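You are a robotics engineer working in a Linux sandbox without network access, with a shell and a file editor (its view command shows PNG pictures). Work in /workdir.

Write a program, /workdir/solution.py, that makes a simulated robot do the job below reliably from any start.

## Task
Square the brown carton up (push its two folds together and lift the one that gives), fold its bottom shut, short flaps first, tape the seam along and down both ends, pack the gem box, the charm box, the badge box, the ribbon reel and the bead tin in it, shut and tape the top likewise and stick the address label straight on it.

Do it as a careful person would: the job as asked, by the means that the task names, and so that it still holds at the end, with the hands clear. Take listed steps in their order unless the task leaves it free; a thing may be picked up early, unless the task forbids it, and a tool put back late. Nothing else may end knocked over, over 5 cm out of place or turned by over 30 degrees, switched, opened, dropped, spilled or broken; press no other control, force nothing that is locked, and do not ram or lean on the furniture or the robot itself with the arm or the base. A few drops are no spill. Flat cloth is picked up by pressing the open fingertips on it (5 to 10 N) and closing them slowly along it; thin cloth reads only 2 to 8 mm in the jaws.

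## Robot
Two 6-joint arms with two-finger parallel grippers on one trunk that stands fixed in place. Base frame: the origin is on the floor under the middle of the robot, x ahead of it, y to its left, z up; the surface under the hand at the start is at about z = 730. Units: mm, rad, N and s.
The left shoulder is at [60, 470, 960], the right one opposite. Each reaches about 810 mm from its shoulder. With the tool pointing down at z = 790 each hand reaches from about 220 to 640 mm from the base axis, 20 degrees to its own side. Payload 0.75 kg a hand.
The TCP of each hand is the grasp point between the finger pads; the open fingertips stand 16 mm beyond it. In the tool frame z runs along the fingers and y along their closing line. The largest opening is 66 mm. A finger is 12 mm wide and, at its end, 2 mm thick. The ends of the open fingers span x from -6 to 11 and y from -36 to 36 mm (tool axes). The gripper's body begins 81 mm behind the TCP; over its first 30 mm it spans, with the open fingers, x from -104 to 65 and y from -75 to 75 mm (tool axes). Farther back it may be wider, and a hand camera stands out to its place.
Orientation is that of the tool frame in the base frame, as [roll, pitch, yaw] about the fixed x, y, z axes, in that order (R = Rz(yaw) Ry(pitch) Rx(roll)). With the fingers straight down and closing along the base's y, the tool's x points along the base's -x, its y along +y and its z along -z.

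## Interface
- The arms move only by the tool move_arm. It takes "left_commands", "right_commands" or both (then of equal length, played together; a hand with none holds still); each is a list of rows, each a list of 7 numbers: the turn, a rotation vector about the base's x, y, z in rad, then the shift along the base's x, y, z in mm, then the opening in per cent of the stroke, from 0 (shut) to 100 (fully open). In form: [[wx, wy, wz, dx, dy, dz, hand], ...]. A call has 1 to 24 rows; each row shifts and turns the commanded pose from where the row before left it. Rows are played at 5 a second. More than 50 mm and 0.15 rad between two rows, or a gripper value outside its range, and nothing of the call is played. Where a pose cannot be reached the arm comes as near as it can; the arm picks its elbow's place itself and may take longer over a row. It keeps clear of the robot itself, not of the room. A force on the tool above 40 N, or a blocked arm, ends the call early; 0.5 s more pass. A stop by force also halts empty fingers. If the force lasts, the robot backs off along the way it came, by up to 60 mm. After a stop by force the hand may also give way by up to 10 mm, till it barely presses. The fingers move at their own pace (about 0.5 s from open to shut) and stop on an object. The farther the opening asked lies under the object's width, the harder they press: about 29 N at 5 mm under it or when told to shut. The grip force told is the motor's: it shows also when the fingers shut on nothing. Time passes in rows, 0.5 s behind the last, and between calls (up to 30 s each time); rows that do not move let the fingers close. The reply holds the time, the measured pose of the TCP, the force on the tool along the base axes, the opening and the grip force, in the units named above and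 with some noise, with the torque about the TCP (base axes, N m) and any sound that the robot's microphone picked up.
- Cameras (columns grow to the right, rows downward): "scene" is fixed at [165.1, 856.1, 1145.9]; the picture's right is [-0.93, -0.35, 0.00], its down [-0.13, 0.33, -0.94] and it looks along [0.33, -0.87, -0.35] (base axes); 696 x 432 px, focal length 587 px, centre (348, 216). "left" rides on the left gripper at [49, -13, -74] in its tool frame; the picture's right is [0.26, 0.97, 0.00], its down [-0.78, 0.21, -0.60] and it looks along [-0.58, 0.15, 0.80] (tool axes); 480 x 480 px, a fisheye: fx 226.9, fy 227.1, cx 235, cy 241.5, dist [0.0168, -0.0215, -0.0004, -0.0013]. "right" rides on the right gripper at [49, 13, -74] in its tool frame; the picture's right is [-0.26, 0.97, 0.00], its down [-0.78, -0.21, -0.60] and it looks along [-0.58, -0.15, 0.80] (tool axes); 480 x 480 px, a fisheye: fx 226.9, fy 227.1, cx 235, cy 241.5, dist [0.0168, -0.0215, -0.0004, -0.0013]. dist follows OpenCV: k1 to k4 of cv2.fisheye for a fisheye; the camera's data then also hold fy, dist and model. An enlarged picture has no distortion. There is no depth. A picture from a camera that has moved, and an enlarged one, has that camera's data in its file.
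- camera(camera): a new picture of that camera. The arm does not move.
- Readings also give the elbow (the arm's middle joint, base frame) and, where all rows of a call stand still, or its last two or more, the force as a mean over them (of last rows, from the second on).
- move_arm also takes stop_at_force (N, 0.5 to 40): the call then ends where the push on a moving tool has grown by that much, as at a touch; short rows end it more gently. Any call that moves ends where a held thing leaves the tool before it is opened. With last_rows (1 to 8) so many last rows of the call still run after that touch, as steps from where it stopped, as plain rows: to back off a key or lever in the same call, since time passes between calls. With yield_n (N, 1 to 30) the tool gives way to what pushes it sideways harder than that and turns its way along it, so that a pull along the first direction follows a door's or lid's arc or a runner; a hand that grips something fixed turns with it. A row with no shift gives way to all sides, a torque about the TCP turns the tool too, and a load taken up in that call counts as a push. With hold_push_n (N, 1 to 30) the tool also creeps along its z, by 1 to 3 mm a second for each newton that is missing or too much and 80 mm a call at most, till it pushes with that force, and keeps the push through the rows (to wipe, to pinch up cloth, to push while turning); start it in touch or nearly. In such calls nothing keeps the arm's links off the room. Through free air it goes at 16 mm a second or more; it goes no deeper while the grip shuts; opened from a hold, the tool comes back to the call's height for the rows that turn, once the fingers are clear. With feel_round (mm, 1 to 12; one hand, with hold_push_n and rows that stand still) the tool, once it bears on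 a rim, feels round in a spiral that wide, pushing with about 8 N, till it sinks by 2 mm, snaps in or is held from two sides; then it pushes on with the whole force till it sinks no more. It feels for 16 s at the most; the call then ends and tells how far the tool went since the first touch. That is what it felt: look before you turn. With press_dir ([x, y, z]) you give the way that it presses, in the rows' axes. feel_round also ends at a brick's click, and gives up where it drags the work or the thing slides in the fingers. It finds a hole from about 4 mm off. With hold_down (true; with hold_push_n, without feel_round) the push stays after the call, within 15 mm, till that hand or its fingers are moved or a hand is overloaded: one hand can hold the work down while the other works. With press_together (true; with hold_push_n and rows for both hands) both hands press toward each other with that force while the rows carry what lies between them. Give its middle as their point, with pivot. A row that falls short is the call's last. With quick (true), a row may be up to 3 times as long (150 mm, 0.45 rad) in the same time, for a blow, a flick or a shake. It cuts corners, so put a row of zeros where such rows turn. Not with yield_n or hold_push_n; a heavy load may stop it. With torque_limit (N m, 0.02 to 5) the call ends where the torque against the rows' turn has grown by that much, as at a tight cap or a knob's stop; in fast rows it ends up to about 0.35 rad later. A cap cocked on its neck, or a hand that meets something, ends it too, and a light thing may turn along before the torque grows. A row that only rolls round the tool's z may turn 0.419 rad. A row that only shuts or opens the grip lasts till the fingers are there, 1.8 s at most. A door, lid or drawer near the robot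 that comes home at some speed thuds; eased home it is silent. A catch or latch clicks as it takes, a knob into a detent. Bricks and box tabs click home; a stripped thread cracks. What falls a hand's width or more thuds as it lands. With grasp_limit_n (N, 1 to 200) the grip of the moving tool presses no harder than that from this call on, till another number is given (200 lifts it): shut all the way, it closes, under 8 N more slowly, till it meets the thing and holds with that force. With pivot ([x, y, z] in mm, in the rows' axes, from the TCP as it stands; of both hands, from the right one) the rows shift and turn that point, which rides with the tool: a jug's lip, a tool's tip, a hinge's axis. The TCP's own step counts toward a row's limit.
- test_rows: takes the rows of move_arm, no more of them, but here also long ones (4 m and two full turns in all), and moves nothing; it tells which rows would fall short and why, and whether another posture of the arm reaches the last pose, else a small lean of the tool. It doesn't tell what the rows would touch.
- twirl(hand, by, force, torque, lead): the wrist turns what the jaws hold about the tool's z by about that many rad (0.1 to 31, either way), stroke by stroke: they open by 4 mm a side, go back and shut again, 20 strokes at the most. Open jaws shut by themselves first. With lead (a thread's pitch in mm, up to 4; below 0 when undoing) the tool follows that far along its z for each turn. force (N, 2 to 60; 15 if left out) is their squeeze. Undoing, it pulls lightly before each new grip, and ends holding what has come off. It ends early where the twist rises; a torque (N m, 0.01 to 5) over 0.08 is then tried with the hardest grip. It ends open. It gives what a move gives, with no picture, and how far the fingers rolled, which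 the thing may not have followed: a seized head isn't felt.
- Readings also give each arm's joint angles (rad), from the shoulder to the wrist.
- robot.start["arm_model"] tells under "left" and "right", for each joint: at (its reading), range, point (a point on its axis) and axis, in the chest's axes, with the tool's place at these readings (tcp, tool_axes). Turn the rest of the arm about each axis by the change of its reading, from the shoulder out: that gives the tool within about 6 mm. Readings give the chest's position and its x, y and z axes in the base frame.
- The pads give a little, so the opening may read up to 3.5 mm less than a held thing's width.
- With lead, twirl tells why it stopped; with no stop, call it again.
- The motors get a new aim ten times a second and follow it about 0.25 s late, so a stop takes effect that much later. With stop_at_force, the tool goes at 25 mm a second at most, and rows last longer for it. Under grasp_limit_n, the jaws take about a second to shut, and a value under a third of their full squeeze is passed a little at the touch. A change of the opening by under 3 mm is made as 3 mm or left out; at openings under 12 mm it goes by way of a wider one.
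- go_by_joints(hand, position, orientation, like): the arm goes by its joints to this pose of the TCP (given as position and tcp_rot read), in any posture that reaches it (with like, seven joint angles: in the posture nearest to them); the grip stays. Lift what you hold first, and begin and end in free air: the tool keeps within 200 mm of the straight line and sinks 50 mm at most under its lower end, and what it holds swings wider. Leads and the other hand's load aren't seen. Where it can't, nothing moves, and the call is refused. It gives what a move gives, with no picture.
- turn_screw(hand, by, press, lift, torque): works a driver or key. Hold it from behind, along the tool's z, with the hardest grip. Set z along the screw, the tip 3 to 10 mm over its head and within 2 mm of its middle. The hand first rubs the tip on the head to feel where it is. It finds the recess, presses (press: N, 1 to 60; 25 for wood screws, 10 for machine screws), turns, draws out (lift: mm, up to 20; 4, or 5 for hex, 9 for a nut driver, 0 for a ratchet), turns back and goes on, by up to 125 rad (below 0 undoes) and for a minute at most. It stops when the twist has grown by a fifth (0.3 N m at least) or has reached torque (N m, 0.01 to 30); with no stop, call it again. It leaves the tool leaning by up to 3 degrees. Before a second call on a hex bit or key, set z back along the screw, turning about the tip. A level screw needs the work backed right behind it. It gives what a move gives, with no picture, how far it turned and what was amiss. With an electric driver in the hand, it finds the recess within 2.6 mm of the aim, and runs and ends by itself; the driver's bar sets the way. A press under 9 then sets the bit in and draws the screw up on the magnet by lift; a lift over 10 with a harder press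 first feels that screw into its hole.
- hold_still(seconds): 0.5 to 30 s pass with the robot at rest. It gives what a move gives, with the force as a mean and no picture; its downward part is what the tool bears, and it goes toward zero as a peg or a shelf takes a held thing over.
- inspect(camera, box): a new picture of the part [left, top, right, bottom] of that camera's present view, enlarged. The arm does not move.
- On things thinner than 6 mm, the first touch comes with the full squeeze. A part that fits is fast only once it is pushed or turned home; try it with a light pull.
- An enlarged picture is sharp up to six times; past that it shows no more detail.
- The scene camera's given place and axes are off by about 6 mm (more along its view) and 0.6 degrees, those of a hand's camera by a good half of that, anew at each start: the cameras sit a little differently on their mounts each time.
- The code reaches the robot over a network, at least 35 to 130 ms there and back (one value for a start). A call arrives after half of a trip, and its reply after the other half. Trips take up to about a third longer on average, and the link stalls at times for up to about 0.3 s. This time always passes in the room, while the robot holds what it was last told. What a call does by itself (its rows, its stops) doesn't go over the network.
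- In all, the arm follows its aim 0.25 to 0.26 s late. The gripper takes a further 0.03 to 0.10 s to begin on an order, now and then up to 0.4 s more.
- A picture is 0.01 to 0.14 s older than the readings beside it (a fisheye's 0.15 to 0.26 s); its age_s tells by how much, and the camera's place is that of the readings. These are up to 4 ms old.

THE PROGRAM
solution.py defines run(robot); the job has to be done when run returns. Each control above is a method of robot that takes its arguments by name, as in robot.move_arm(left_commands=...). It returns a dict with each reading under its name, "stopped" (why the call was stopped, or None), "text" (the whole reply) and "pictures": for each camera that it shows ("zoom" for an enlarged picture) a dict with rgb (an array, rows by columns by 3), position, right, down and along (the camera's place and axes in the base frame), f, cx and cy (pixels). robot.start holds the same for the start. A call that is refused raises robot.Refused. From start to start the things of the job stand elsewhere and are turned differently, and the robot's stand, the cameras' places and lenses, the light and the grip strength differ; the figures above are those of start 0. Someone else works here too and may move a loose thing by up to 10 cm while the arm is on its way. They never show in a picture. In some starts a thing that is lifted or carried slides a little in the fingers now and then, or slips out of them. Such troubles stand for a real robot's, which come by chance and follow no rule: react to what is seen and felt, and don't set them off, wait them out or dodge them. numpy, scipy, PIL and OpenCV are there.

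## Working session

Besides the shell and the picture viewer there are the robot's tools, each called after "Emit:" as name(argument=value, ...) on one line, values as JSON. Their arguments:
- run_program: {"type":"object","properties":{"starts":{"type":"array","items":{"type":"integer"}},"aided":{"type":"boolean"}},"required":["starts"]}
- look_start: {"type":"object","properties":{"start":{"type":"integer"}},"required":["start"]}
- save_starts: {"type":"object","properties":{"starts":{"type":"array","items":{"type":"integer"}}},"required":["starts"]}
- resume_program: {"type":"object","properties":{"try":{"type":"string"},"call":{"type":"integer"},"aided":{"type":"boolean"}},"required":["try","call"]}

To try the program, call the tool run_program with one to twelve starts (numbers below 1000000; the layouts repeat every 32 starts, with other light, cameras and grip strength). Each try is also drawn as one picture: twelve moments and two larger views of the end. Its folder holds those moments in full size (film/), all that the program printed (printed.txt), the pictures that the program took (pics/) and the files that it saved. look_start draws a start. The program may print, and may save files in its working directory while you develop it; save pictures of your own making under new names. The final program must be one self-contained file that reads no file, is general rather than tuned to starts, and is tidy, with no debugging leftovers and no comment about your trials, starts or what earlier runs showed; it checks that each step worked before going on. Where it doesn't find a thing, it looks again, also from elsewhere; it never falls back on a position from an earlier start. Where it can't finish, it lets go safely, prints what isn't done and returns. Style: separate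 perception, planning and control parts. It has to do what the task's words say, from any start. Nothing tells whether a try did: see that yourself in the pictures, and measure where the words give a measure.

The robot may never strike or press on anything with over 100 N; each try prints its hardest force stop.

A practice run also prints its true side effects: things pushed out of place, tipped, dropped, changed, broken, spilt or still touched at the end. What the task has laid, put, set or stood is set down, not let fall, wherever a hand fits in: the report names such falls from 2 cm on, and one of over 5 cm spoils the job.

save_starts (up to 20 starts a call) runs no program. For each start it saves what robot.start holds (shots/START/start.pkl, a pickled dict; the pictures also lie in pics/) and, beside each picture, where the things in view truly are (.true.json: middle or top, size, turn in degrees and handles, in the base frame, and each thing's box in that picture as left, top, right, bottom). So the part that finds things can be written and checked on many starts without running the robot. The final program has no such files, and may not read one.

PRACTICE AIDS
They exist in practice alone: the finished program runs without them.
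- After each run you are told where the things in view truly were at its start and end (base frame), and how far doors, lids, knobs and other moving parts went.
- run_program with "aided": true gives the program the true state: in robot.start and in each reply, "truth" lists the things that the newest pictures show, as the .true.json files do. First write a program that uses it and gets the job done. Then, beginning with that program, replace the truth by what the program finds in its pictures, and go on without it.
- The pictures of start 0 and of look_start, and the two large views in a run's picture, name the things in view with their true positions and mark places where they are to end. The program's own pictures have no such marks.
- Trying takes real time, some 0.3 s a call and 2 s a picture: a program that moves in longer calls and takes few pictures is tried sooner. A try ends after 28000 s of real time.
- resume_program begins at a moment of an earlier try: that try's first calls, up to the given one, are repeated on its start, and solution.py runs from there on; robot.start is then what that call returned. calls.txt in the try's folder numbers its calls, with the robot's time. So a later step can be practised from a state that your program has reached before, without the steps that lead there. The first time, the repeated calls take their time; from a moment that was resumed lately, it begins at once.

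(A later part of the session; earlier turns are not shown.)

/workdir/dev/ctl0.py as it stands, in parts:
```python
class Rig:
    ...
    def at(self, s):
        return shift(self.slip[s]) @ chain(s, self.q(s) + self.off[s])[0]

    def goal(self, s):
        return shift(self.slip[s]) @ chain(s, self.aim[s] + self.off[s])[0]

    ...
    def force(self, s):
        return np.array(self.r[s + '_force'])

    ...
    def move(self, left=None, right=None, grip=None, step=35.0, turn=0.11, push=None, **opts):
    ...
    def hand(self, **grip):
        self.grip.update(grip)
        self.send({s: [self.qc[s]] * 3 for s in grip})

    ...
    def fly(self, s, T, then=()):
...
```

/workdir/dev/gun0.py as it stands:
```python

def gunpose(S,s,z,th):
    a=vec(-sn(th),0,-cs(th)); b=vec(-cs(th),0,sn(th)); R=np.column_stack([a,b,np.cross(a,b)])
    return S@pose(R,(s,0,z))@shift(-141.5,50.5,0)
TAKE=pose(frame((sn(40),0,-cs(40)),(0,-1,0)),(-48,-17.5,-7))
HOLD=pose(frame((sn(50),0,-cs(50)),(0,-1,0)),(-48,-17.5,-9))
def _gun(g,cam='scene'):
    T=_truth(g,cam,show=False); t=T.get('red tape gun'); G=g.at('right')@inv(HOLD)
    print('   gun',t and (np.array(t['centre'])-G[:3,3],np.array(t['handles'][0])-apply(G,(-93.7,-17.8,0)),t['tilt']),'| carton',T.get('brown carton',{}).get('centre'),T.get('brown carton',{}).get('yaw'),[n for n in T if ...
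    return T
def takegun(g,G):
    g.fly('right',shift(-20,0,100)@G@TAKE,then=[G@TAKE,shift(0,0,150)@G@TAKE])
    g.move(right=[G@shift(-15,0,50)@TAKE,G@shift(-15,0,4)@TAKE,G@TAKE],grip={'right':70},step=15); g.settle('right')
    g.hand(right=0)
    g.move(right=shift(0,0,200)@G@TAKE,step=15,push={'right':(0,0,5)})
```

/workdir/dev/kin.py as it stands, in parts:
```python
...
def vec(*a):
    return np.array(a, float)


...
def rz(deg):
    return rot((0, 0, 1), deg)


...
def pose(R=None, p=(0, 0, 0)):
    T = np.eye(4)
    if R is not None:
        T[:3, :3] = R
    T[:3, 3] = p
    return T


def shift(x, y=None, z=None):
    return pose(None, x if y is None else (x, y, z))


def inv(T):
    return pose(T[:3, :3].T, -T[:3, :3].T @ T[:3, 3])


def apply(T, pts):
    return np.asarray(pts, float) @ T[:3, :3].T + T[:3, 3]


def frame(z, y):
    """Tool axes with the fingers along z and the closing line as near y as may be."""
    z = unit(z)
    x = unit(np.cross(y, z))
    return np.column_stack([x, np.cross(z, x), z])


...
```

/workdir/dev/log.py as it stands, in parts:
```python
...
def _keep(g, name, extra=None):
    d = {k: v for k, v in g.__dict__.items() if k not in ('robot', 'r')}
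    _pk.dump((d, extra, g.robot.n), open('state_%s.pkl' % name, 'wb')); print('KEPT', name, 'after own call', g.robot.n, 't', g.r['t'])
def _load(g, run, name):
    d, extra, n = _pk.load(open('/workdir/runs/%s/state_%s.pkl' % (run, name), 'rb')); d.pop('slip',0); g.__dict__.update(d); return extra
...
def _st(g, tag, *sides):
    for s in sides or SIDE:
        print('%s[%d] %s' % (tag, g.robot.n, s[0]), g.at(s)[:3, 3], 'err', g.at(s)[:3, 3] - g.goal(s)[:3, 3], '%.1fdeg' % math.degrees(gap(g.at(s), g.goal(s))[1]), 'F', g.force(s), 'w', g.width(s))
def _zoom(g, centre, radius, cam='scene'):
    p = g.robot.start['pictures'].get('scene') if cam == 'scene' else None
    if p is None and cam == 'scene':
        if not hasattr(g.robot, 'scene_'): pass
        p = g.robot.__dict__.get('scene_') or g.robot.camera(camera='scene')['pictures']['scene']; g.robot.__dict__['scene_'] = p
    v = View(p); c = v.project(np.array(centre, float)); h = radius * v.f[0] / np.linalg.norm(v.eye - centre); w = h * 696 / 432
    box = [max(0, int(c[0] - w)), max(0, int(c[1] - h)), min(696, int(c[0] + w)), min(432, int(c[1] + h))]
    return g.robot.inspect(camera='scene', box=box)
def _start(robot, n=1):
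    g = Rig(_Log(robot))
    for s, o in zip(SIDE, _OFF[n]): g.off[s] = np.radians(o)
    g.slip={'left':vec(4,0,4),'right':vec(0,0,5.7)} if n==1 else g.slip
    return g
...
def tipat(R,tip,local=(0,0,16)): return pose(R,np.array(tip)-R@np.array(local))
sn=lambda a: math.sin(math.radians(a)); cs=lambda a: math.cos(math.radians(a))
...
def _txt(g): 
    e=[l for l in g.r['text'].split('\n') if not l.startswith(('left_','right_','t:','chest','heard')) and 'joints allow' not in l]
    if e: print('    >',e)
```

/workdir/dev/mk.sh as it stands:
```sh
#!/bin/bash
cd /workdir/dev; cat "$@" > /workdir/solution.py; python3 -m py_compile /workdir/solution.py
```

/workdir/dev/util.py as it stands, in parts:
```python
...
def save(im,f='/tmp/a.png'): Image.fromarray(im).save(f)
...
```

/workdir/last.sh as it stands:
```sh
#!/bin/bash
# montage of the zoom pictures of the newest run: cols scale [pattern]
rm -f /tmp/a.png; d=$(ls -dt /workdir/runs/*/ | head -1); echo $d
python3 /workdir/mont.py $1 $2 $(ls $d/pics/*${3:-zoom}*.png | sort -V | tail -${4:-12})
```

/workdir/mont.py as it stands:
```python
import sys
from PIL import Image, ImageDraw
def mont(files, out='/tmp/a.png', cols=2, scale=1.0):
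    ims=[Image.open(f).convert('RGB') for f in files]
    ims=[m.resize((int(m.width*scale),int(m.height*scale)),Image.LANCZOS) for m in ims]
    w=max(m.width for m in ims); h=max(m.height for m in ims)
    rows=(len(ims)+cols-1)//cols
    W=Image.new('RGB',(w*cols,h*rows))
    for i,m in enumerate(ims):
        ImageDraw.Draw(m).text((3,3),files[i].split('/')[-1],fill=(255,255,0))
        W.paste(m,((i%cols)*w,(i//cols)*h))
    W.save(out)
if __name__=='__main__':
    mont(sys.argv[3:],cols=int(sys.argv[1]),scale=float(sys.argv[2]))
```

Emit:
resume_program(try="048_start1", call=193, aided=true)

```text
start 1: the program ran to its end; ended at 287 s after 27 calls; force stops 0; side effects: none; picture: runs/049_start1/film.png
truly, at the start (base frame, mm): brown carton middle [460.0, 80.0, 732.0], turned -90.0 degrees; gem box middle [380.0, 421.0, 744.0], turned -55.0 degrees; brown carton inside top [420.0, 80.0, 808.0], turned -90.0 degrees; charm box middle [486.0, 463.0, 745.0], turned 130.0 degrees; badge box middle [359.0, 238.0, 742.0], turned -20.0 degrees; ribbon reel middle [455.0, 284.0, 744.0], turned 162.0 degrees; bead tin middle [622.0, 427.0, 743.0], turned 68.0 degrees; address label middle [515.0, -440.0, 805.0], turned -90.0 degrees; brown carton back bottom flap middle [376.0, -70.0, 741.0], turned to 0.0 degrees (shut 90.0, open 0.0); brown carton back wall middle [460.0, -70.0, 741.0], turned to 178.0 degrees (shut 90.0, open 0.0); brown carton front bottom flap middle [376.0, 80.0, 732.0], turned to 0.0 degrees (shut 90.0, open 0.0); brown carton left bottom flap middle [380.0, 115.0, 738.0], turned to 0.0 degrees (shut 90.0, open 0.0); brown carton left wall middle [460.0, 115.0, 738.0], turned to 2.0 degrees (shut 90.0, open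 0.0); brown carton back top flap middle [544.0, -70.0, 741.0], turned to 0.0 degrees (shut 90.0, open 0.0); brown carton front top flap middle [544.0, 80.0, 732.0], turned to 0.0 degrees (shut 90.0, open 0.0); brown carton left top flap middle [540.0, 115.0, 738.0], turned to 0.0 degrees (shut 90.0, open 0.0)
truly, at the end (base frame, mm): brown carton middle [385.0, -127.0, 851.0], turned -36.0 degrees; gem box middle [380.0, 421.0, 744.0], turned -55.0 degrees; brown carton inside top [430.0, -66.0, 891.0], turned -36.0 degrees; charm box middle [486.0, 463.0, 745.0], turned 130.0 degrees; badge box middle [359.0, 238.0, 742.0], turned -20.0 degrees; ribbon reel middle [455.0, 284.0, 744.0], turned 162.0 degrees; bead tin middle [622.0, 427.0, 743.0], turned 68.0 degrees; address label middle [515.0, -440.0, 805.0], turned -90.0 degrees; brown carton right wall middle [518.0, -130.0, 851.0], turned to 92.2 degrees (shut 90.0, open 0.0); red tape gun middle [503.0, -279.0, 759.0], turned 3.0 degrees; brown carton right bottom flap middle [486.0, -109.0, 893.0], turned to 89.9 degrees (shut 90.0, open 0.0); brown carton right top flap middle [518.0, -130.0, 772.0], turned to -0.0 degrees (shut 90.0, open 0.0); label feeder middle [541.0, -440.0, 767.0], turned -90.0 degrees; brown carton front bottom flap middle [407.0, -97.0, 897.0], turned to 90.2 degrees (shut 90.0, open 0.0); brown carton back bottom flap middle [448.0, -31.0, 897.0], turned to 90.2 degrees (shut 90.0, open 0.0); brown carton front top flap middle [385.0, -127.0, 768.0], turned to 0.8 degrees (shut 90.0, open 0.0)
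truly, parts that move: brown carton back bottom flap turns from 90 (shut) to 0 (open) degrees: 0 at the start, 0 to 90.3 on the way, 90.2 at the end; brown carton back wall turns from 90 (shut) to 0 (open) degrees: 178 at the start, 87.7 to 178 on the way, 87.8 at the end; brown carton front bottom flap turns from 90 (shut) to 0 (open) degrees: 0 at the start, 0 to 90.3 on the way, 90.2 at the end; brown carton left bottom flap turns from 90 (shut) to 0 (open) degrees: 0 at the start, 0 to 90 on the way, 89.9 at the end; brown carton left wall turns from 90 (shut) to 0 (open) degrees: 2 at the start, 2 to 92.3 on the way, 92.2 at the end; brown carton back top flap turns from 90 (shut) to 0 (open) degrees: 0 at the start, -0.1 to 0 on the way, -0.1 at the end; brown carton front top flap turns from 90 (shut) to 0 (open) degrees: 0 at the start, 0 to 0.8 on the way, 0.8 at the end; brown carton left top flap turns from 90 (shut) to 0 (open) degrees: 0 at the start, 0 to 0 on the way, -0 at the end
   [2] heard: rip
on roller [20.1  5.  11. ] F [-1.   6.9 -1. ]
h20 roller [24.   1.9 18.6] F [ -1.1  10.9 -10.5]
h35 roller [34.   2.6 35.4] F [ -1.8  13.5 -10.2]
h55 roller [48.9  1.6 55.8] F [ -2.8  12.9 -10.9]
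h75 roller [64.1  1.7 74.6] F [ -3.2  14.5 -12.8]
   [13] heard: snap
h100 roller [ 85.6   2.1 100.4] F [ -3.8  15.7 -14.7]
h130 roller [104.8   0.7 129.5] F [ -5.1  16.9 -16.6]
   gun (array([-1.2, -4.5, -1.2]), array([-2.1, -5.7, -2. ]), 90) | carton [385.0, -127.0, 851.0] -36.0 []
   gun (array([ 22.1,   0.5, -93. ]), array([  20.6,    0.1, -108.9]), 0) | carton [385.0, -127.0, 851.0] -36.0 []
```

```bash
cd /workdir; ./last.sh 3 0.7 zoom 8
```

```text
/workdir/runs/049_start1/
```

View /tmp/a.png

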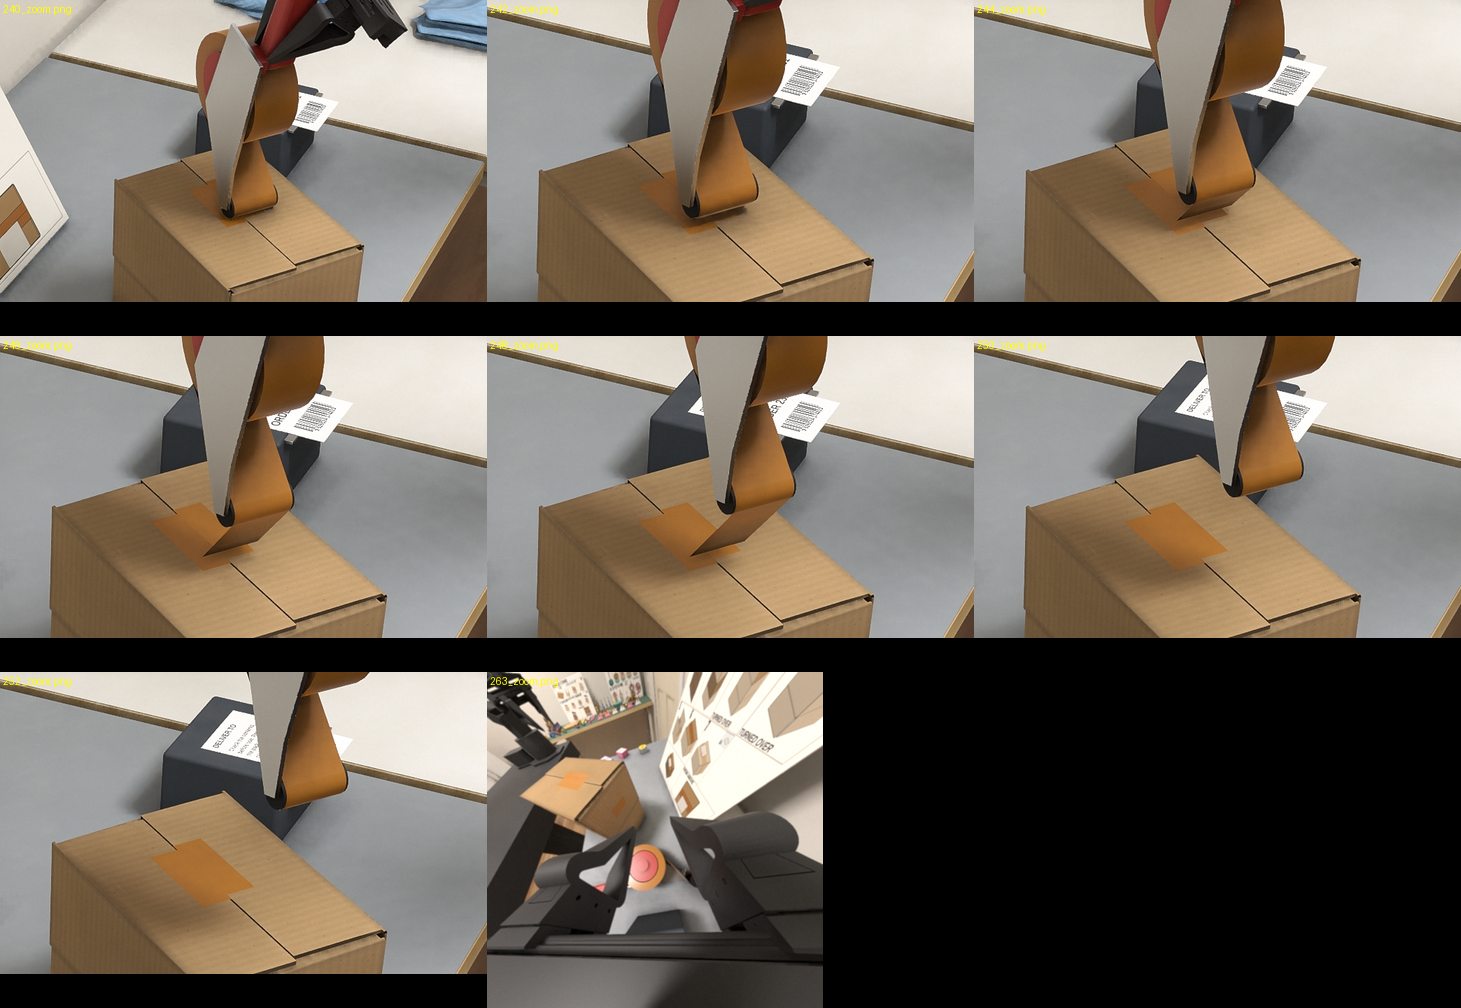

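```bash
cd /workdir; python3 -c "
from PIL import Image
im=Image.open('runs/049_start1/pics/263_zoom.png'); print(im.size); im.crop((30,100,260,260)).resize((1150,800),Image.LANCZOS).save('/tmp/a.png')"
cd dev; cat > e24.py <<'E'
def run(robot):
    g=_start(robot); S=_load(g,'046_start1','ready'); g.slip['right']=vec(-2,6,4.5)
    W=lambda *f: S[:3,:3]@vec(*f)
    P=lambda s,z,th: gunpose(S,s,z,th)@HOLD
    def z(tag,s=-100):
        _txt(g); print(tag,'roller',apply(inv(S)@g.at('right')@inv(HOLD),(141.5,-50.5,0)),'F',S[:3,:3].T@g.force('right'))
    for s in (-135,-130,-126,-122,-118,-114):
        g.move(right=P(s,-42,0),step=5); z('s%d'%s)
    _gun(g)
    for h in (-36,-30,-24,-18,-12,-6):
        g.move(right=P(-125,h,0),step=5,push={'right':W(4,0,0)}); z('h%d'%h)
    _gun(g)
    for h in (-6,-12,-18,-24):
        g.move(right=P(-125,h,0),step=5,push={'right':W(8,0,0)}); z('h%d'%h)
    _gun(g); _zoom(g,apply(S,(-100,0,30)),110)
E
./mk.sh kin.py cam.py ctl0.py log.py gun0.py act2.py e24.py
```

```text
(480, 480)
```

View /tmp/a.png

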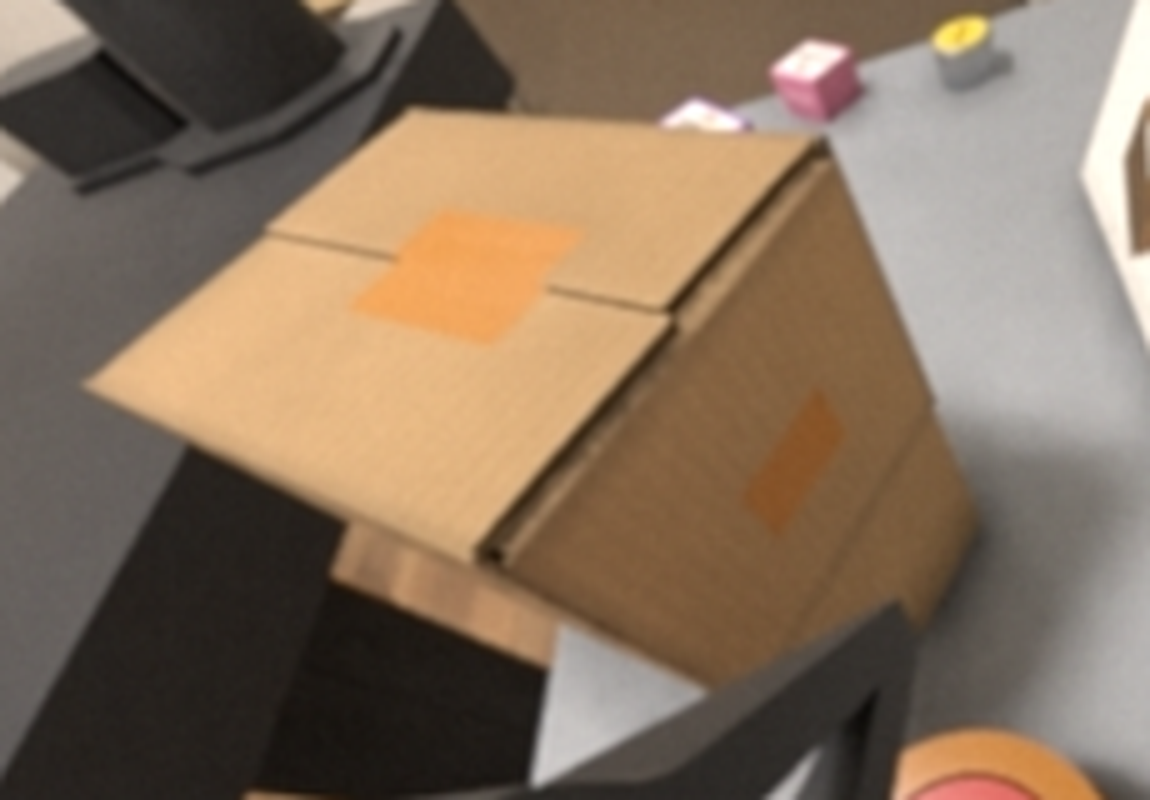

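Emit:
resume_program(try="046_start1", call=170, aided=true)

```text
start 1: the program ran to its end; ended at 252 s after 21 calls; force stops 0; side effects: oc carton back bottom is still touched; oc carton front bottom is still touched; oc gun is still touched; picture: runs/050_start1/film.png
truly, at the start (base frame, mm): brown carton middle [460.0, 80.0, 732.0], turned -90.0 degrees; gem box middle [380.0, 421.0, 744.0], turned -55.0 degrees; brown carton inside top [420.0, 80.0, 808.0], turned -90.0 degrees; charm box middle [486.0, 463.0, 745.0], turned 130.0 degrees; badge box middle [359.0, 238.0, 742.0], turned -20.0 degrees; ribbon reel middle [455.0, 284.0, 744.0], turned 162.0 degrees; bead tin middle [622.0, 427.0, 743.0], turned 68.0 degrees; address label middle [515.0, -440.0, 805.0], turned -90.0 degrees; brown carton back bottom flap middle [376.0, -70.0, 741.0], turned to 0.0 degrees (shut 90.0, open 0.0); brown carton back wall middle [460.0, -70.0, 741.0], turned to 178.0 degrees (shut 90.0, open 0.0); brown carton front bottom flap middle [376.0, 80.0, 732.0], turned to 0.0 degrees (shut 90.0, open 0.0); brown carton left bottom flap middle [380.0, 115.0, 738.0], turned to 0.0 degrees (shut 90.0, open 0.0); brown carton left wall middle [460.0, 115.0, 738.0], turned to 2.0 degrees (shut 90.0, open 0.0); brown carton back top flap middle [544.0, -70.0, 741.0], turned to 0.0 degrees (shut 90.0, open 0.0); brown carton front top flap middle [544.0, 80.0, 732.0], turned to 0.0 degrees (shut 90.0, open 0.0); brown carton left top flap middle [540.0, 115.0, 738.0], turned to 0.0 degrees (shut 90.0, open 0.0)
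truly, at the end (base frame, mm): brown carton middle [388.0, -134.0, 852.0], turned -37.0 degrees; gem box middle [380.0, 421.0, 744.0], turned -55.0 degrees; brown carton inside top [434.0, -72.0, 892.0], turned -37.0 degrees; charm box middle [486.0, 463.0, 745.0], turned 130.0 degrees; badge box middle [359.0, 238.0, 742.0], turned -20.0 degrees; ribbon reel middle [455.0, 284.0, 744.0], turned 162.0 degrees; bead tin middle [622.0, 427.0, 743.0], turned 68.0 degrees; address label middle [515.0, -440.0, 805.0], turned -90.0 degrees; brown carton left bottom flap middle [373.0, -25.0, 893.0], turned to 90.0 degrees (shut 90.0, open 0.0); brown carton left wall middle [342.0, -3.0, 851.0], turned to 92.3 degrees (shut 90.0, open 0.0); red tape gun middle [565.0, -164.0, 1021.0], turned -30.0 degrees; brown carton back bottom flap middle [452.0, -37.0, 898.0], turned to 90.3 degrees (shut 90.0, open 0.0); brown carton front bottom flap middle [411.0, -103.0, 898.0], turned to 90.3 degrees (shut 90.0, open 0.0); brown carton back wall middle [475.0, -7.0, 852.0], turned to 87.7 degrees (shut 90.0, open 0.0); brown carton left top flap middle [342.0, -4.0, 771.0], turned to -0.0 degrees (shut 90.0, open 0.0); brown carton right bottom flap middle [490.0, -115.0, 894.0], turned to 90.0 degrees (shut 90.0, open 0.0)
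truly, parts that move: brown carton back bottom flap turns from 90 (shut) to 0 (open) degrees: 0 at the start, 0 to 90.3 on the way, 90.3 at the end; brown carton back wall turns from 90 (shut) to 0 (open) degrees: 178 at the start, 87.7 to 178 on the way, 87.7 at the end; brown carton front bottom flap turns from 90 (shut) to 0 (open) degrees: 0 at the start, 0 to 90.3 on the way, 90.3 at the end; brown carton left bottom flap turns from 90 (shut) to 0 (open) degrees: 0 at the start, 0 to 90 on the way, 90 at the end; brown carton left wall turns from 90 (shut) to 0 (open) degrees: 2 at the start, 2 to 92.3 on the way, 92.3 at the end; brown carton back top flap turns from 90 (shut) to 0 (open) degrees: 0 at the start, 0 to 0 on the way, 0 at the end; brown carton front top flap turns from 90 (shut) to 0 (open) degrees: 0 at the start, 0 to 0 on the way, 0 at the end; brown carton left top flap turns from 90 (shut) to 0 (open) degrees: 0 at the start, 0 to 0 on the way, -0 at the end
s-135 roller [-137.     0.4  -40.9] F [-10.6 -16.8  -1.1]
s-130 roller [-132.4    0.6  -41.5] F [-10.4 -15.4  -1.9]
s-126 roller [-126.1    0.3  -41.6] F [-10.  -16.5  -1.8]
s-122 roller [-122.6    0.5  -40.7] F [ -9.5 -15.9  -0.4]
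s-118 roller [-120.1    0.   -41. ] F [ -9.5 -17.3  -2.3]
s-114 roller [-120.     0.7  -41.7] F [-10.8 -16.8  -1.5]
   gun (array([-0.2, -0.1, -0.5]), array([-1.7, -1. , -0.1]), 90) | carton [389.0, -135.0, 851.0] -37.0 []
h-36 roller [-119.     0.4  -33.4] F [ 5.1 14.1 -9.2]
h-30 roller [-118.3   -0.3  -26.4] F [ 5.  13.9 -9.4]
h-24 roller [-118.2    0.6  -22.8] F [ 1.1  7.3 -6.6]
h-18 roller [-117.9   -1.   -15.8] F [ 4.6 13.1 -9.9]
h-12 roller [-117.2   -0.6   -9.3] F [  4.4  14.4 -10.1]
h-6 roller [-117.1   -0.3   -4.3] F [  5.1  13.8 -10.5]
   gun (array([ 0.4, -0.6,  1.2]), array([-2.1, -0.1,  0.5]), 90) | carton [389.0, -134.0, 851.0] -37.0 []
   [15] heard: rip
h-6 roller [-107.7   -4.6   -1.5] F [-5.6 -1.6  0.1]
h-12 roller [-105.8   -4.9   -8.1] F [-10.1  -8.    1. ]
   [17] heard: rip
h-18 roller [-105.    -4.4  -17.4] F [-10.2 -13.7   1.5]
h-24 roller [-105.2   -4.   -21.6] F [-12.3 -14.5   0.4]
   gun (array([ 1.5, -1.9,  0.6]), array([-4.8,  1.1, -2.1]), 90) | carton [388.0, -134.0, 852.0] -37.0 []
```

```bash
cd /workdir
cd dev; cat > e25.py <<'E'
def run(robot):
    g=_start(robot); S=_load(g,'046_start1','ready'); g.slip['right']=vec(-2,6,4.5)
    W=lambda *f: S[:3,:3]@vec(*f)
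    P=lambda s,z,th: gunpose(S,s,z,th)@HOLD
    def z(tag,s=-100):
        _txt(g); print(tag,'roller',apply(inv(S)@g.at('right')@inv(HOLD),(141.5,-50.5,0)))
    g.move(left=g.goal('left'),push={'left':(0,0,-15)})
    g.move(right=P(-140,-56,0),step=5)
    g.move(right=P(-124,-52,0),step=5,push={'right':W(6.5,0,0)}); z('wall')
    for h in range(-47,0,5):
        g.move(right=P(-124,h,0),step=5,push={'right':W(6.5,0,3)}); z('h%d'%h)
    _gun(g)
    g.move(right=[P(-113.5-12*cs(a),12*sn(a),a/9) for a in (15,30,45,60,75,90)],step=4,push={'right':W(0,0,-4)}); z('edge')
    for s in (-100,-90,-80,-70,-60,-50):
        g.move(right=P(s,12,15),step=5,push={'right':W(0,0,-4)}); z('s%d'%s)
    g.move(left=g.goal('left')); g.move(left=shift(0,0,30)@g.goal('left'),step=10); g.move(left=shift(0,150,30)@g.goal('left')); _gun(g)
    g.move(right=P(60,12,30),step=6,push={'right':W(0,0,-4)}); z('60')
    for s in (70,80,90,100):
        g.move(right=P(s,12,35),step=5,push={'right':W(0,0,-4)}); z('s%d'%s)
    _gun(g)
    H=lambda z: tipat(frame((0,-sn(45),-cs(45)),(-1,0,0)),apply(S,(-10,-50,z)),(-4,0,16))
    g.move(left=[shift(0,40,0)@H(50),H(20)],grip={'left':0}); g.move(left=H(-1),push={'left':(0,0,-15)},step=5); _st(g,'hold','left'); _gun(g); _zoom(g,apply(S,(50,0,0)),160)
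    _keep(g,'end',S)
    g.move(right=[P(111.75+12*sn(a),12*cs(a),35+a/4.5) for a in (0,15,30,45,60,75,90)],step=4,push={'right':W(-6,0,2)}); z('edge')
    for h in range(-5,-56,-5):
        g.move(right=P(123.75,h,55),step=5,push={'right':W(-6,0,3)}); z('h%d'%h)
    _gun(g); _zoom(g,apply(S,(100,0,0)),130)
    g.move(right=[P(135,-50,50),P(150,-20,45),P(150,70,30)],step=10,push={'right':W(0,0,3)}); z('cut'); _gun(g); _zoom(g,apply(S,(100,0,0)),130)
    g.move(left=g.goal('left')); g.move(left=shift(0,0,30)@g.goal('left'),step=10); g.move(left=shift(-50,250,0)@g.goal('left')); _zoom(g,apply(S,(50,0,-20)),130)
    _keep(g,'taped',S)
E
./mk.sh kin.py cam.py ctl0.py log.py gun0.py act2.py e25.py
```

```text
(no output)
```

Emit:
resume_program(try="046_start1", call=170, aided=true)

```text
start 1: the program ran to its end; ended at 309 s after 60 calls; force stops 0; side effects: oc gun is still touched; picture: runs/051_start1/film.png
truly, at the start (base frame, mm): brown carton middle [460.0, 80.0, 732.0], turned -90.0 degrees; gem box middle [380.0, 421.0, 744.0], turned -55.0 degrees; brown carton inside top [420.0, 80.0, 808.0], turned -90.0 degrees; charm box middle [486.0, 463.0, 745.0], turned 130.0 degrees; badge box middle [359.0, 238.0, 742.0], turned -20.0 degrees; ribbon reel middle [455.0, 284.0, 744.0], turned 162.0 degrees; bead tin middle [622.0, 427.0, 743.0], turned 68.0 degrees; address label middle [515.0, -440.0, 805.0], turned -90.0 degrees; brown carton back bottom flap middle [376.0, -70.0, 741.0], turned to 0.0 degrees (shut 90.0, open 0.0); brown carton back wall middle [460.0, -70.0, 741.0], turned to 178.0 degrees (shut 90.0, open 0.0); brown carton front bottom flap middle [376.0, 80.0, 732.0], turned to 0.0 degrees (shut 90.0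, open 0.0); brown carton left bottom flap middle [380.0, 115.0, 738.0], turned to 0.0 degrees (shut 90.0, open 0.0); brown carton left wall middle [460.0, 115.0, 738.0], turned to 2.0 degrees (shut 90.0, open 0.0); brown carton back top flap middle [544.0, -70.0, 741.0], turned to 0.0 degrees (shut 90.0, open 0.0); brown carton front top flap middle [544.0, 80.0, 732.0], turned to 0.0 degrees (shut 90.0, open 0.0); brown carton left top flap middle [540.0, 115.0, 738.0], turned to 0.0 degrees (shut 90.0, open 0.0)
truly, at the end (base frame, mm): brown carton middle [389.0, -134.0, 851.0], turned -37.0 degrees; gem box middle [380.0, 421.0, 744.0], turned -55.0 degrees; brown carton inside top [435.0, -72.0, 891.0], turned -37.0 degrees; charm box middle [486.0, 463.0, 745.0], turned 130.0 degrees; badge box middle [359.0, 238.0, 742.0], turned -20.0 degrees; ribbon reel middle [455.0, 284.0, 744.0], turned 162.0 degrees; bead tin middle [622.0, 427.0, 743.0], turned 68.0 degrees; address label middle [515.0, -440.0, 805.0], turned -90.0 degrees; red tape gun middle [287.0, 21.0, 1120.0], turned -46.0 degrees; brown carton back wall middle [476.0, -7.0, 851.0], turned to 87.7 degrees (shut 90.0, open 0.0); brown carton left wall middle [343.0, -4.0, 851.0], turned to 92.3 degrees (shut 90.0, open 0.0); brown carton left bottom flap middle [374.0, -25.0, 893.0], turned to 90.0 degrees (shut 90.0, open 0.0); brown carton back bottom flap middle [453.0, -38.0, 897.0], turned to 90.3 degrees (shut 90.0, open 0.0); brown carton left top flap middle [343.0, -4.0, 772.0], turned to -0.0 degrees (shut 90.0, open 0.0); brown carton back top flap middle [476.0, -7.0, 768.0], turned to -0.4 degrees (shut 90.0, open 0.0); brown carton front bottom flap middle [412.0, -103.0, 897.0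], turned to 90.3 degrees (shut 90.0, open 0.0)
truly, parts that move: brown carton back bottom flap turns from 90 (shut) to 0 (open) degrees: 0 at the start, 0 to 90.3 on the way, 90.3 at the end; brown carton back wall turns from 90 (shut) to 0 (open) degrees: 178 at the start, 87.7 to 178 on the way, 87.7 at the end; brown carton front bottom flap turns from 90 (shut) to 0 (open) degrees: 0 at the start, 0 to 90.3 on the way, 90.3 at the end; brown carton left bottom flap turns from 90 (shut) to 0 (open) degrees: 0 at the start, 0 to 90 on the way, 90 at the end; brown carton left wall turns from 90 (shut) to 0 (open) degrees: 2 at the start, 2 to 92.3 on the way, 92.3 at the end; brown carton back top flap turns from 90 (shut) to 0 (open) degrees: 0 at the start, -0.4 to 0 on the way, -0.4 at the end; brown carton front top flap turns from 90 (shut) to 0 (open) degrees: 0 at the start, 0 to 0 on the way, 0 at the end; brown carton left top flap turns from 90 (shut) to 0 (open) degrees: 0 at the start, 0 to 0 on the way, -0 at the end
wall roller [-107.6   -4.3  -50.2]
h-47 roller [-106.7   -5.7  -41.7]
h-42 roller [-106.4   -7.1  -36.9]
   [6] heard: rip
h-37 roller [-106.2   -6.6  -32.6]
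h-32 roller [-106.1   -6.3  -27.3]
h-27 roller [-106.1   -6.5  -22.8]
h-22 roller [-106.1   -6.6  -18.3]
   [10] heard: rip
h-17 roller [-105.5   -7.4  -11.4]
h-12 roller [-105.3   -7.4   -5.3]
h-7 roller [-104.7   -8.     0.7]
   [13] heard: rip
h-2 roller [-100.2   -8.3    7.3]
   gun (array([ 1.2, -1. ,  1.8]), array([-5.2,  2.5,  0.1]), 91) | carton [389.0, -134.0, 851.0] -37.0 []
edge roller [-112.8    6.4    5.4]
s-100 roller [-104.5    5.    11.2]
s-90 roller [-89.7   3.4  11.6]
s-80 roller [-80.9   3.5  11.7]
s-70 roller [-70.2   3.9  11.9]
s-60 roller [-59.5   3.3  11.8]
   [21] heard: rip
s-50 roller [-49.6   4.9  12. ]
   gun (array([-0.5, -2.4, -2.7]), array([-1.5, -2.2, -3.1]), 90) | carton [389.0, -134.0, 851.0] -37.0 []
   [26] heard: rip, rip
   [27] heard: rip
60 roller [61.7  3.7 12.1]
s70 roller [72.   3.  12.2]
   [29] heard: rip
s80 roller [81.6  3.4 12.3]
s90 roller [90.2  3.4 12.3]
   [31] heard: rip
s100 roller [99.7  3.5 12.4]
   gun (array([ 0.7, -4.9, -3.2]), array([ 0.4, -5.9, -2.5]), 90) | carton [389.0, -134.0, 851.0] -37.0 []
hold[35] l [469.4 -31.9 909.3] err [-3.6 -0.3 -4.3] 1.8deg F [ 4.1 -2.2 20. ] w 0.0
   gun (array([ 0.2, -5.1, -1.8]), array([-0.3, -6.1, -2.3]), 90) | carton [389.0, -134.0, 851.0] -37.0 []
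KEPT end after own call 38 t 283.2
edge roller [93.4  0.5 10.8]
   [41] heard: rip
h-5 roller [91.9 -0.9 11. ]
h-10 roller [91.8 -2.6  9.9]
h-15 roller [91.4 -4.7  8.4]
h-20 roller [91.4 -4.8  4.4]
h-25 roller [91.2 -5.3 -0. ]
h-30 roller [91.3 -5.8 -4.4]
   [47] heard: rip
h-35 roller [91.  -7.1 -7. ]
h-40 roller [90.5 -7.9 -7.9]
h-45 roller [ 89.8 -10.  -10. ]
h-50 roller [ 89.2 -10.1 -13.8]
h-55 roller [ 89.8 -11.9 -18.6]
   gun (array([ 0.8, -6.6, 10.2]), array([-0.4, -1. , -6.4]), 80) | carton [388.0, -135.0, 851.0] -37.0 []
   [54] heard: snap
cut roller [154.7  -0.1  73.1]
   gun (array([ -5.5, -10.6,  -3.9]), array([ 1.5, -6.6, -2.3]), 86) | carton [389.0, -134.0, 851.0] -37.0 []
KEPT taped after own call 60 t 309.2
```

```bash
cd /workdir; ./last.sh 2 1 zoom 4
```

```text
/workdir/runs/051_start1/
```

View /tmp/a.png

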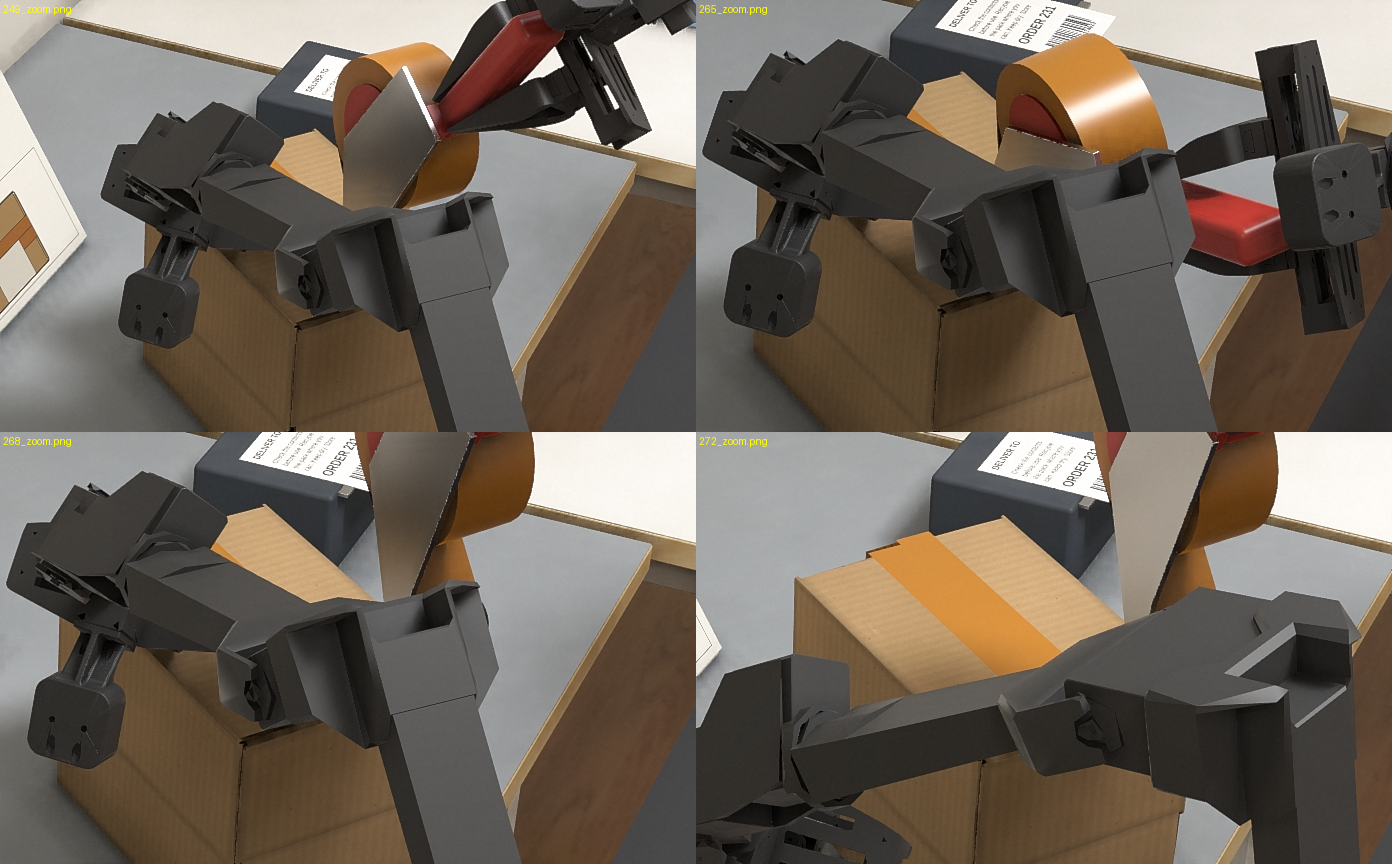

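```bash
cd /workdir/dev; cat > e26.py <<'E'
def run(robot):
    g=_start(robot); S=_load(g,'051_start1','end')
    W=lambda *f: S[:3,:3]@vec(*f)
    P=lambda s,z,th: gunpose(S,s,z,th)@HOLD
    def z(tag,s=-100):
        _txt(g); print(tag,'roller',apply(inv(S)@g.at('right')@inv(HOLD),(141.5,-50.5,0)))
    g.move(right=[P(112,12,42),P(122,10,48),P(128,2,52),P(128,-10,55)],step=4,push={'right':W(0,0,2)}); z('edge')
    g.move(right=P(123.75,-12,55),step=2,push={'right':W(-5.5,0,3)}); z('press'); _gun(g)
    for h in range(-17,-56,-5):
        g.move(right=P(123.75,h,55),step=5,push={'right':W(-5.5,0,3)}); z('h%d'%h)
    _gun(g)
    g.move(right=P(135,-50,50),step=5,push={'right':W(0,0,3)})
    g.move(right=[P(150,-20,45),P(150,70,30)],step=10,push={'right':W(0,0,3)}); z('cut'); _gun(g)
    g.move(left=g.goal('left')); g.move(left=shift(0,0,30)@g.goal('left'),step=10); g.move(left=shift(-50,250,0)@g.goal('left'))
    g.move(right=shift(60,-200,0)@g.goal('right'))
    G=pose(rz(2),(499,-281,759))
    g.fly('right',shift(0,0,200)@G@TAKE); g.move(right=shift(0,0,2)@G@TAKE,step=15); g.hand(right=70); g.move(right=shift(-20,0,100)@G@TAKE); _gun(g)
    g.fly('right',pose(frame((0.1,1,-0.6),(1,0,0)),(590,-250,900))); g.robot.inspect(camera='right',box=[60,100,260,300])
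    g.fly('left',pose(frame((0.6,-0.8,-1.2),(1,0.7,0)),(290,130,900))); g.robot.inspect(camera='left',box=[100,60,380,340]); _zoom(g,apply(S,(50,0,-20)),130)
    _keep(g,'taped',S)
E
./mk.sh kin.py cam.py ctl0.py log.py gun0.py act2.py e26.py
```

```text
(no output)
```

Emit:
resume_program(try="051_start1", call=208, aided=true)

```text
start 1: the program ran to its end; ended at 331 s after 31 calls; force stops 0; side effects: none; picture: runs/052_start1/film.png
truly, at the start (base frame, mm): brown carton middle [460.0, 80.0, 732.0], turned -90.0 degrees; gem box middle [380.0, 421.0, 744.0], turned -55.0 degrees; brown carton inside top [420.0, 80.0, 808.0], turned -90.0 degrees; charm box middle [486.0, 463.0, 745.0], turned 130.0 degrees; badge box middle [359.0, 238.0, 742.0], turned -20.0 degrees; ribbon reel middle [455.0, 284.0, 744.0], turned 162.0 degrees; bead tin middle [622.0, 427.0, 743.0], turned 68.0 degrees; address label middle [515.0, -440.0, 805.0], turned -90.0 degrees; brown carton back bottom flap middle [376.0, -70.0, 741.0], turned to 0.0 degrees (shut 90.0, open 0.0); brown carton back wall middle [460.0, -70.0, 741.0], turned to 178.0 degrees (shut 90.0, open 0.0); brown carton front bottom flap middle [376.0, 80.0, 732.0], turned to 0.0 degrees (shut 90.0, open 0.0); brown carton left bottom flap middle [380.0, 115.0, 738.0], turned to 0.0 degrees (shut 90.0, open 0.0); brown carton left wall middle [460.0, 115.0, 738.0], turned to 2.0 degrees (shut 90.0, open 0.0); brown carton back top flap middle [544.0, -70.0, 741.0], turned to 0.0 degrees (shut 90.0, open 0.0); brown carton front top flap middle [544.0, 80.0, 732.0], turned to 0.0 degrees (shut 90.0, open 0.0); brown carton left top flap middle [540.0, 115.0, 738.0], turned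 to 0.0 degrees (shut 90.0, open 0.0)
truly, at the end (base frame, mm): brown carton middle [389.0, -134.0, 851.0], turned -37.0 degrees; gem box middle [380.0, 421.0, 744.0], turned -55.0 degrees; brown carton inside top [435.0, -72.0, 891.0], turned -37.0 degrees; charm box middle [486.0, 463.0, 745.0], turned 130.0 degrees; badge box middle [359.0, 238.0, 742.0], turned -20.0 degrees; ribbon reel middle [455.0, 284.0, 744.0], turned 162.0 degrees; bead tin middle [622.0, 427.0, 743.0], turned 68.0 degrees; address label middle [515.0, -440.0, 805.0], turned -90.0 degrees; brown carton right wall middle [523.0, -137.0, 851.0], turned to 92.3 degrees (shut 90.0, open 0.0); brown carton left wall middle [343.0, -3.0, 851.0], turned to 92.3 degrees (shut 90.0, open 0.0); red tape gun middle [504.0, -276.0, 759.0], turned 2.0 degrees; brown carton right bottom flap middle [491.0, -115.0, 893.0], turned to 90.0 degrees (shut 90.0, open 0.0); brown carton right top flap middle [522.0, -137.0, 772.0], turned to -0.0 degrees (shut 90.0, open 0.0); brown carton left bottom flap middle [375.0, -25.0, 893.0], turned to 90.0 degrees (shut 90.0, open 0.0); brown carton left top flap middle [343.0, -3.0, 772.0], turned to -0.0 degrees (shut 90.0, open 0.0); brown carton front bottom flap middle [412.0, -103.0, 897.0], turned to 90.2 degrees (shut 90.0, open 0.0)
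truly, parts that move: brown carton back bottom flap turns from 90 (shut) to 0 (open) degrees: 0 at the start, 0 to 90.3 on the way, 90.3 at the end; brown carton back wall turns from 90 (shut) to 0 (open) degrees: 178 at the start, 87.7 to 178 on the way, 87.7 at the end; brown carton front bottom flap turns from 90 (shut) to 0 (open) degrees: 0 at the start, 0 to 90.3 on the way, 90.2 at the end; brown carton left bottom flap turns from 90 (shut) to 0 (open) degrees: 0 at the start, 0 to 90 on the way, 90 at the end; brown carton left wall turns from 90 (shut) to 0 (open) degrees: 2 at the start, 2 to 92.3 on the way, 92.3 at the end; brown carton back top flap turns from 90 (shut) to 0 (open) degrees: 0 at the start, -0.4 to 0 on the way, -0.1 at the end; brown carton front top flap turns from 90 (shut) to 0 (open) degrees: 0 at the start, 0 to 0 on the way, 0 at the end; brown carton left top flap turns from 90 (shut) to 0 (open) degrees: 0 at the start, 0 to 0 on the way, -0 at the end
edge roller [133.2   1.2 -10.5]
press roller [114.   -0.9 -13.2]
   gun (array([-1.2,  0.9, -8.9]), array([ 2.3, -2.9,  0.9]), 91) | carton [389.0, -134.0, 851.0] -37.0 []
h-17 roller [113.8   0.2 -16.2]
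h-22 roller [113.7  -0.  -19.8]
   [7] heard: rip
h-27 roller [113.8  -0.4 -25.4]
h-32 roller [113.9   1.  -30.5]
h-37 roller [113.9   0.3 -34.3]
h-42 roller [113.7   0.2 -38.8]
h-47 roller [113.6   0.2 -43.4]
h-52 roller [113.8   0.4 -49.6]
   gun (array([-1.6,  1.3, -8.5]), array([ 2.6, -2.8,  1.1]), 91) | carton [389.0, -134.0, 851.0] -37.0 []
   [15] heard: snap
cut roller [155.2  -0.5  73. ]
   gun (array([-4.8,  2.2, -8.9]), array([ 1.9, -4.1, -2.4]), 91) | carton [389.0, -134.0, 851.0] -37.0 []
   gun (array([ 24. ,   2.4, -93.2]), array([  22.6,    2.9, -108.8]), 0) | carton [389.0, -134.0, 851.0] -37.0 []
TIGHT left 0.01865443993100767 [ 1.   0.   2.3 -0.5  0.1  0.5]
KEPT taped after own call 31 t 330.4
```

```bash
cd /workdir; ./last.sh 3 1 zoom 3
```

```text
/workdir/runs/052_start1/
```

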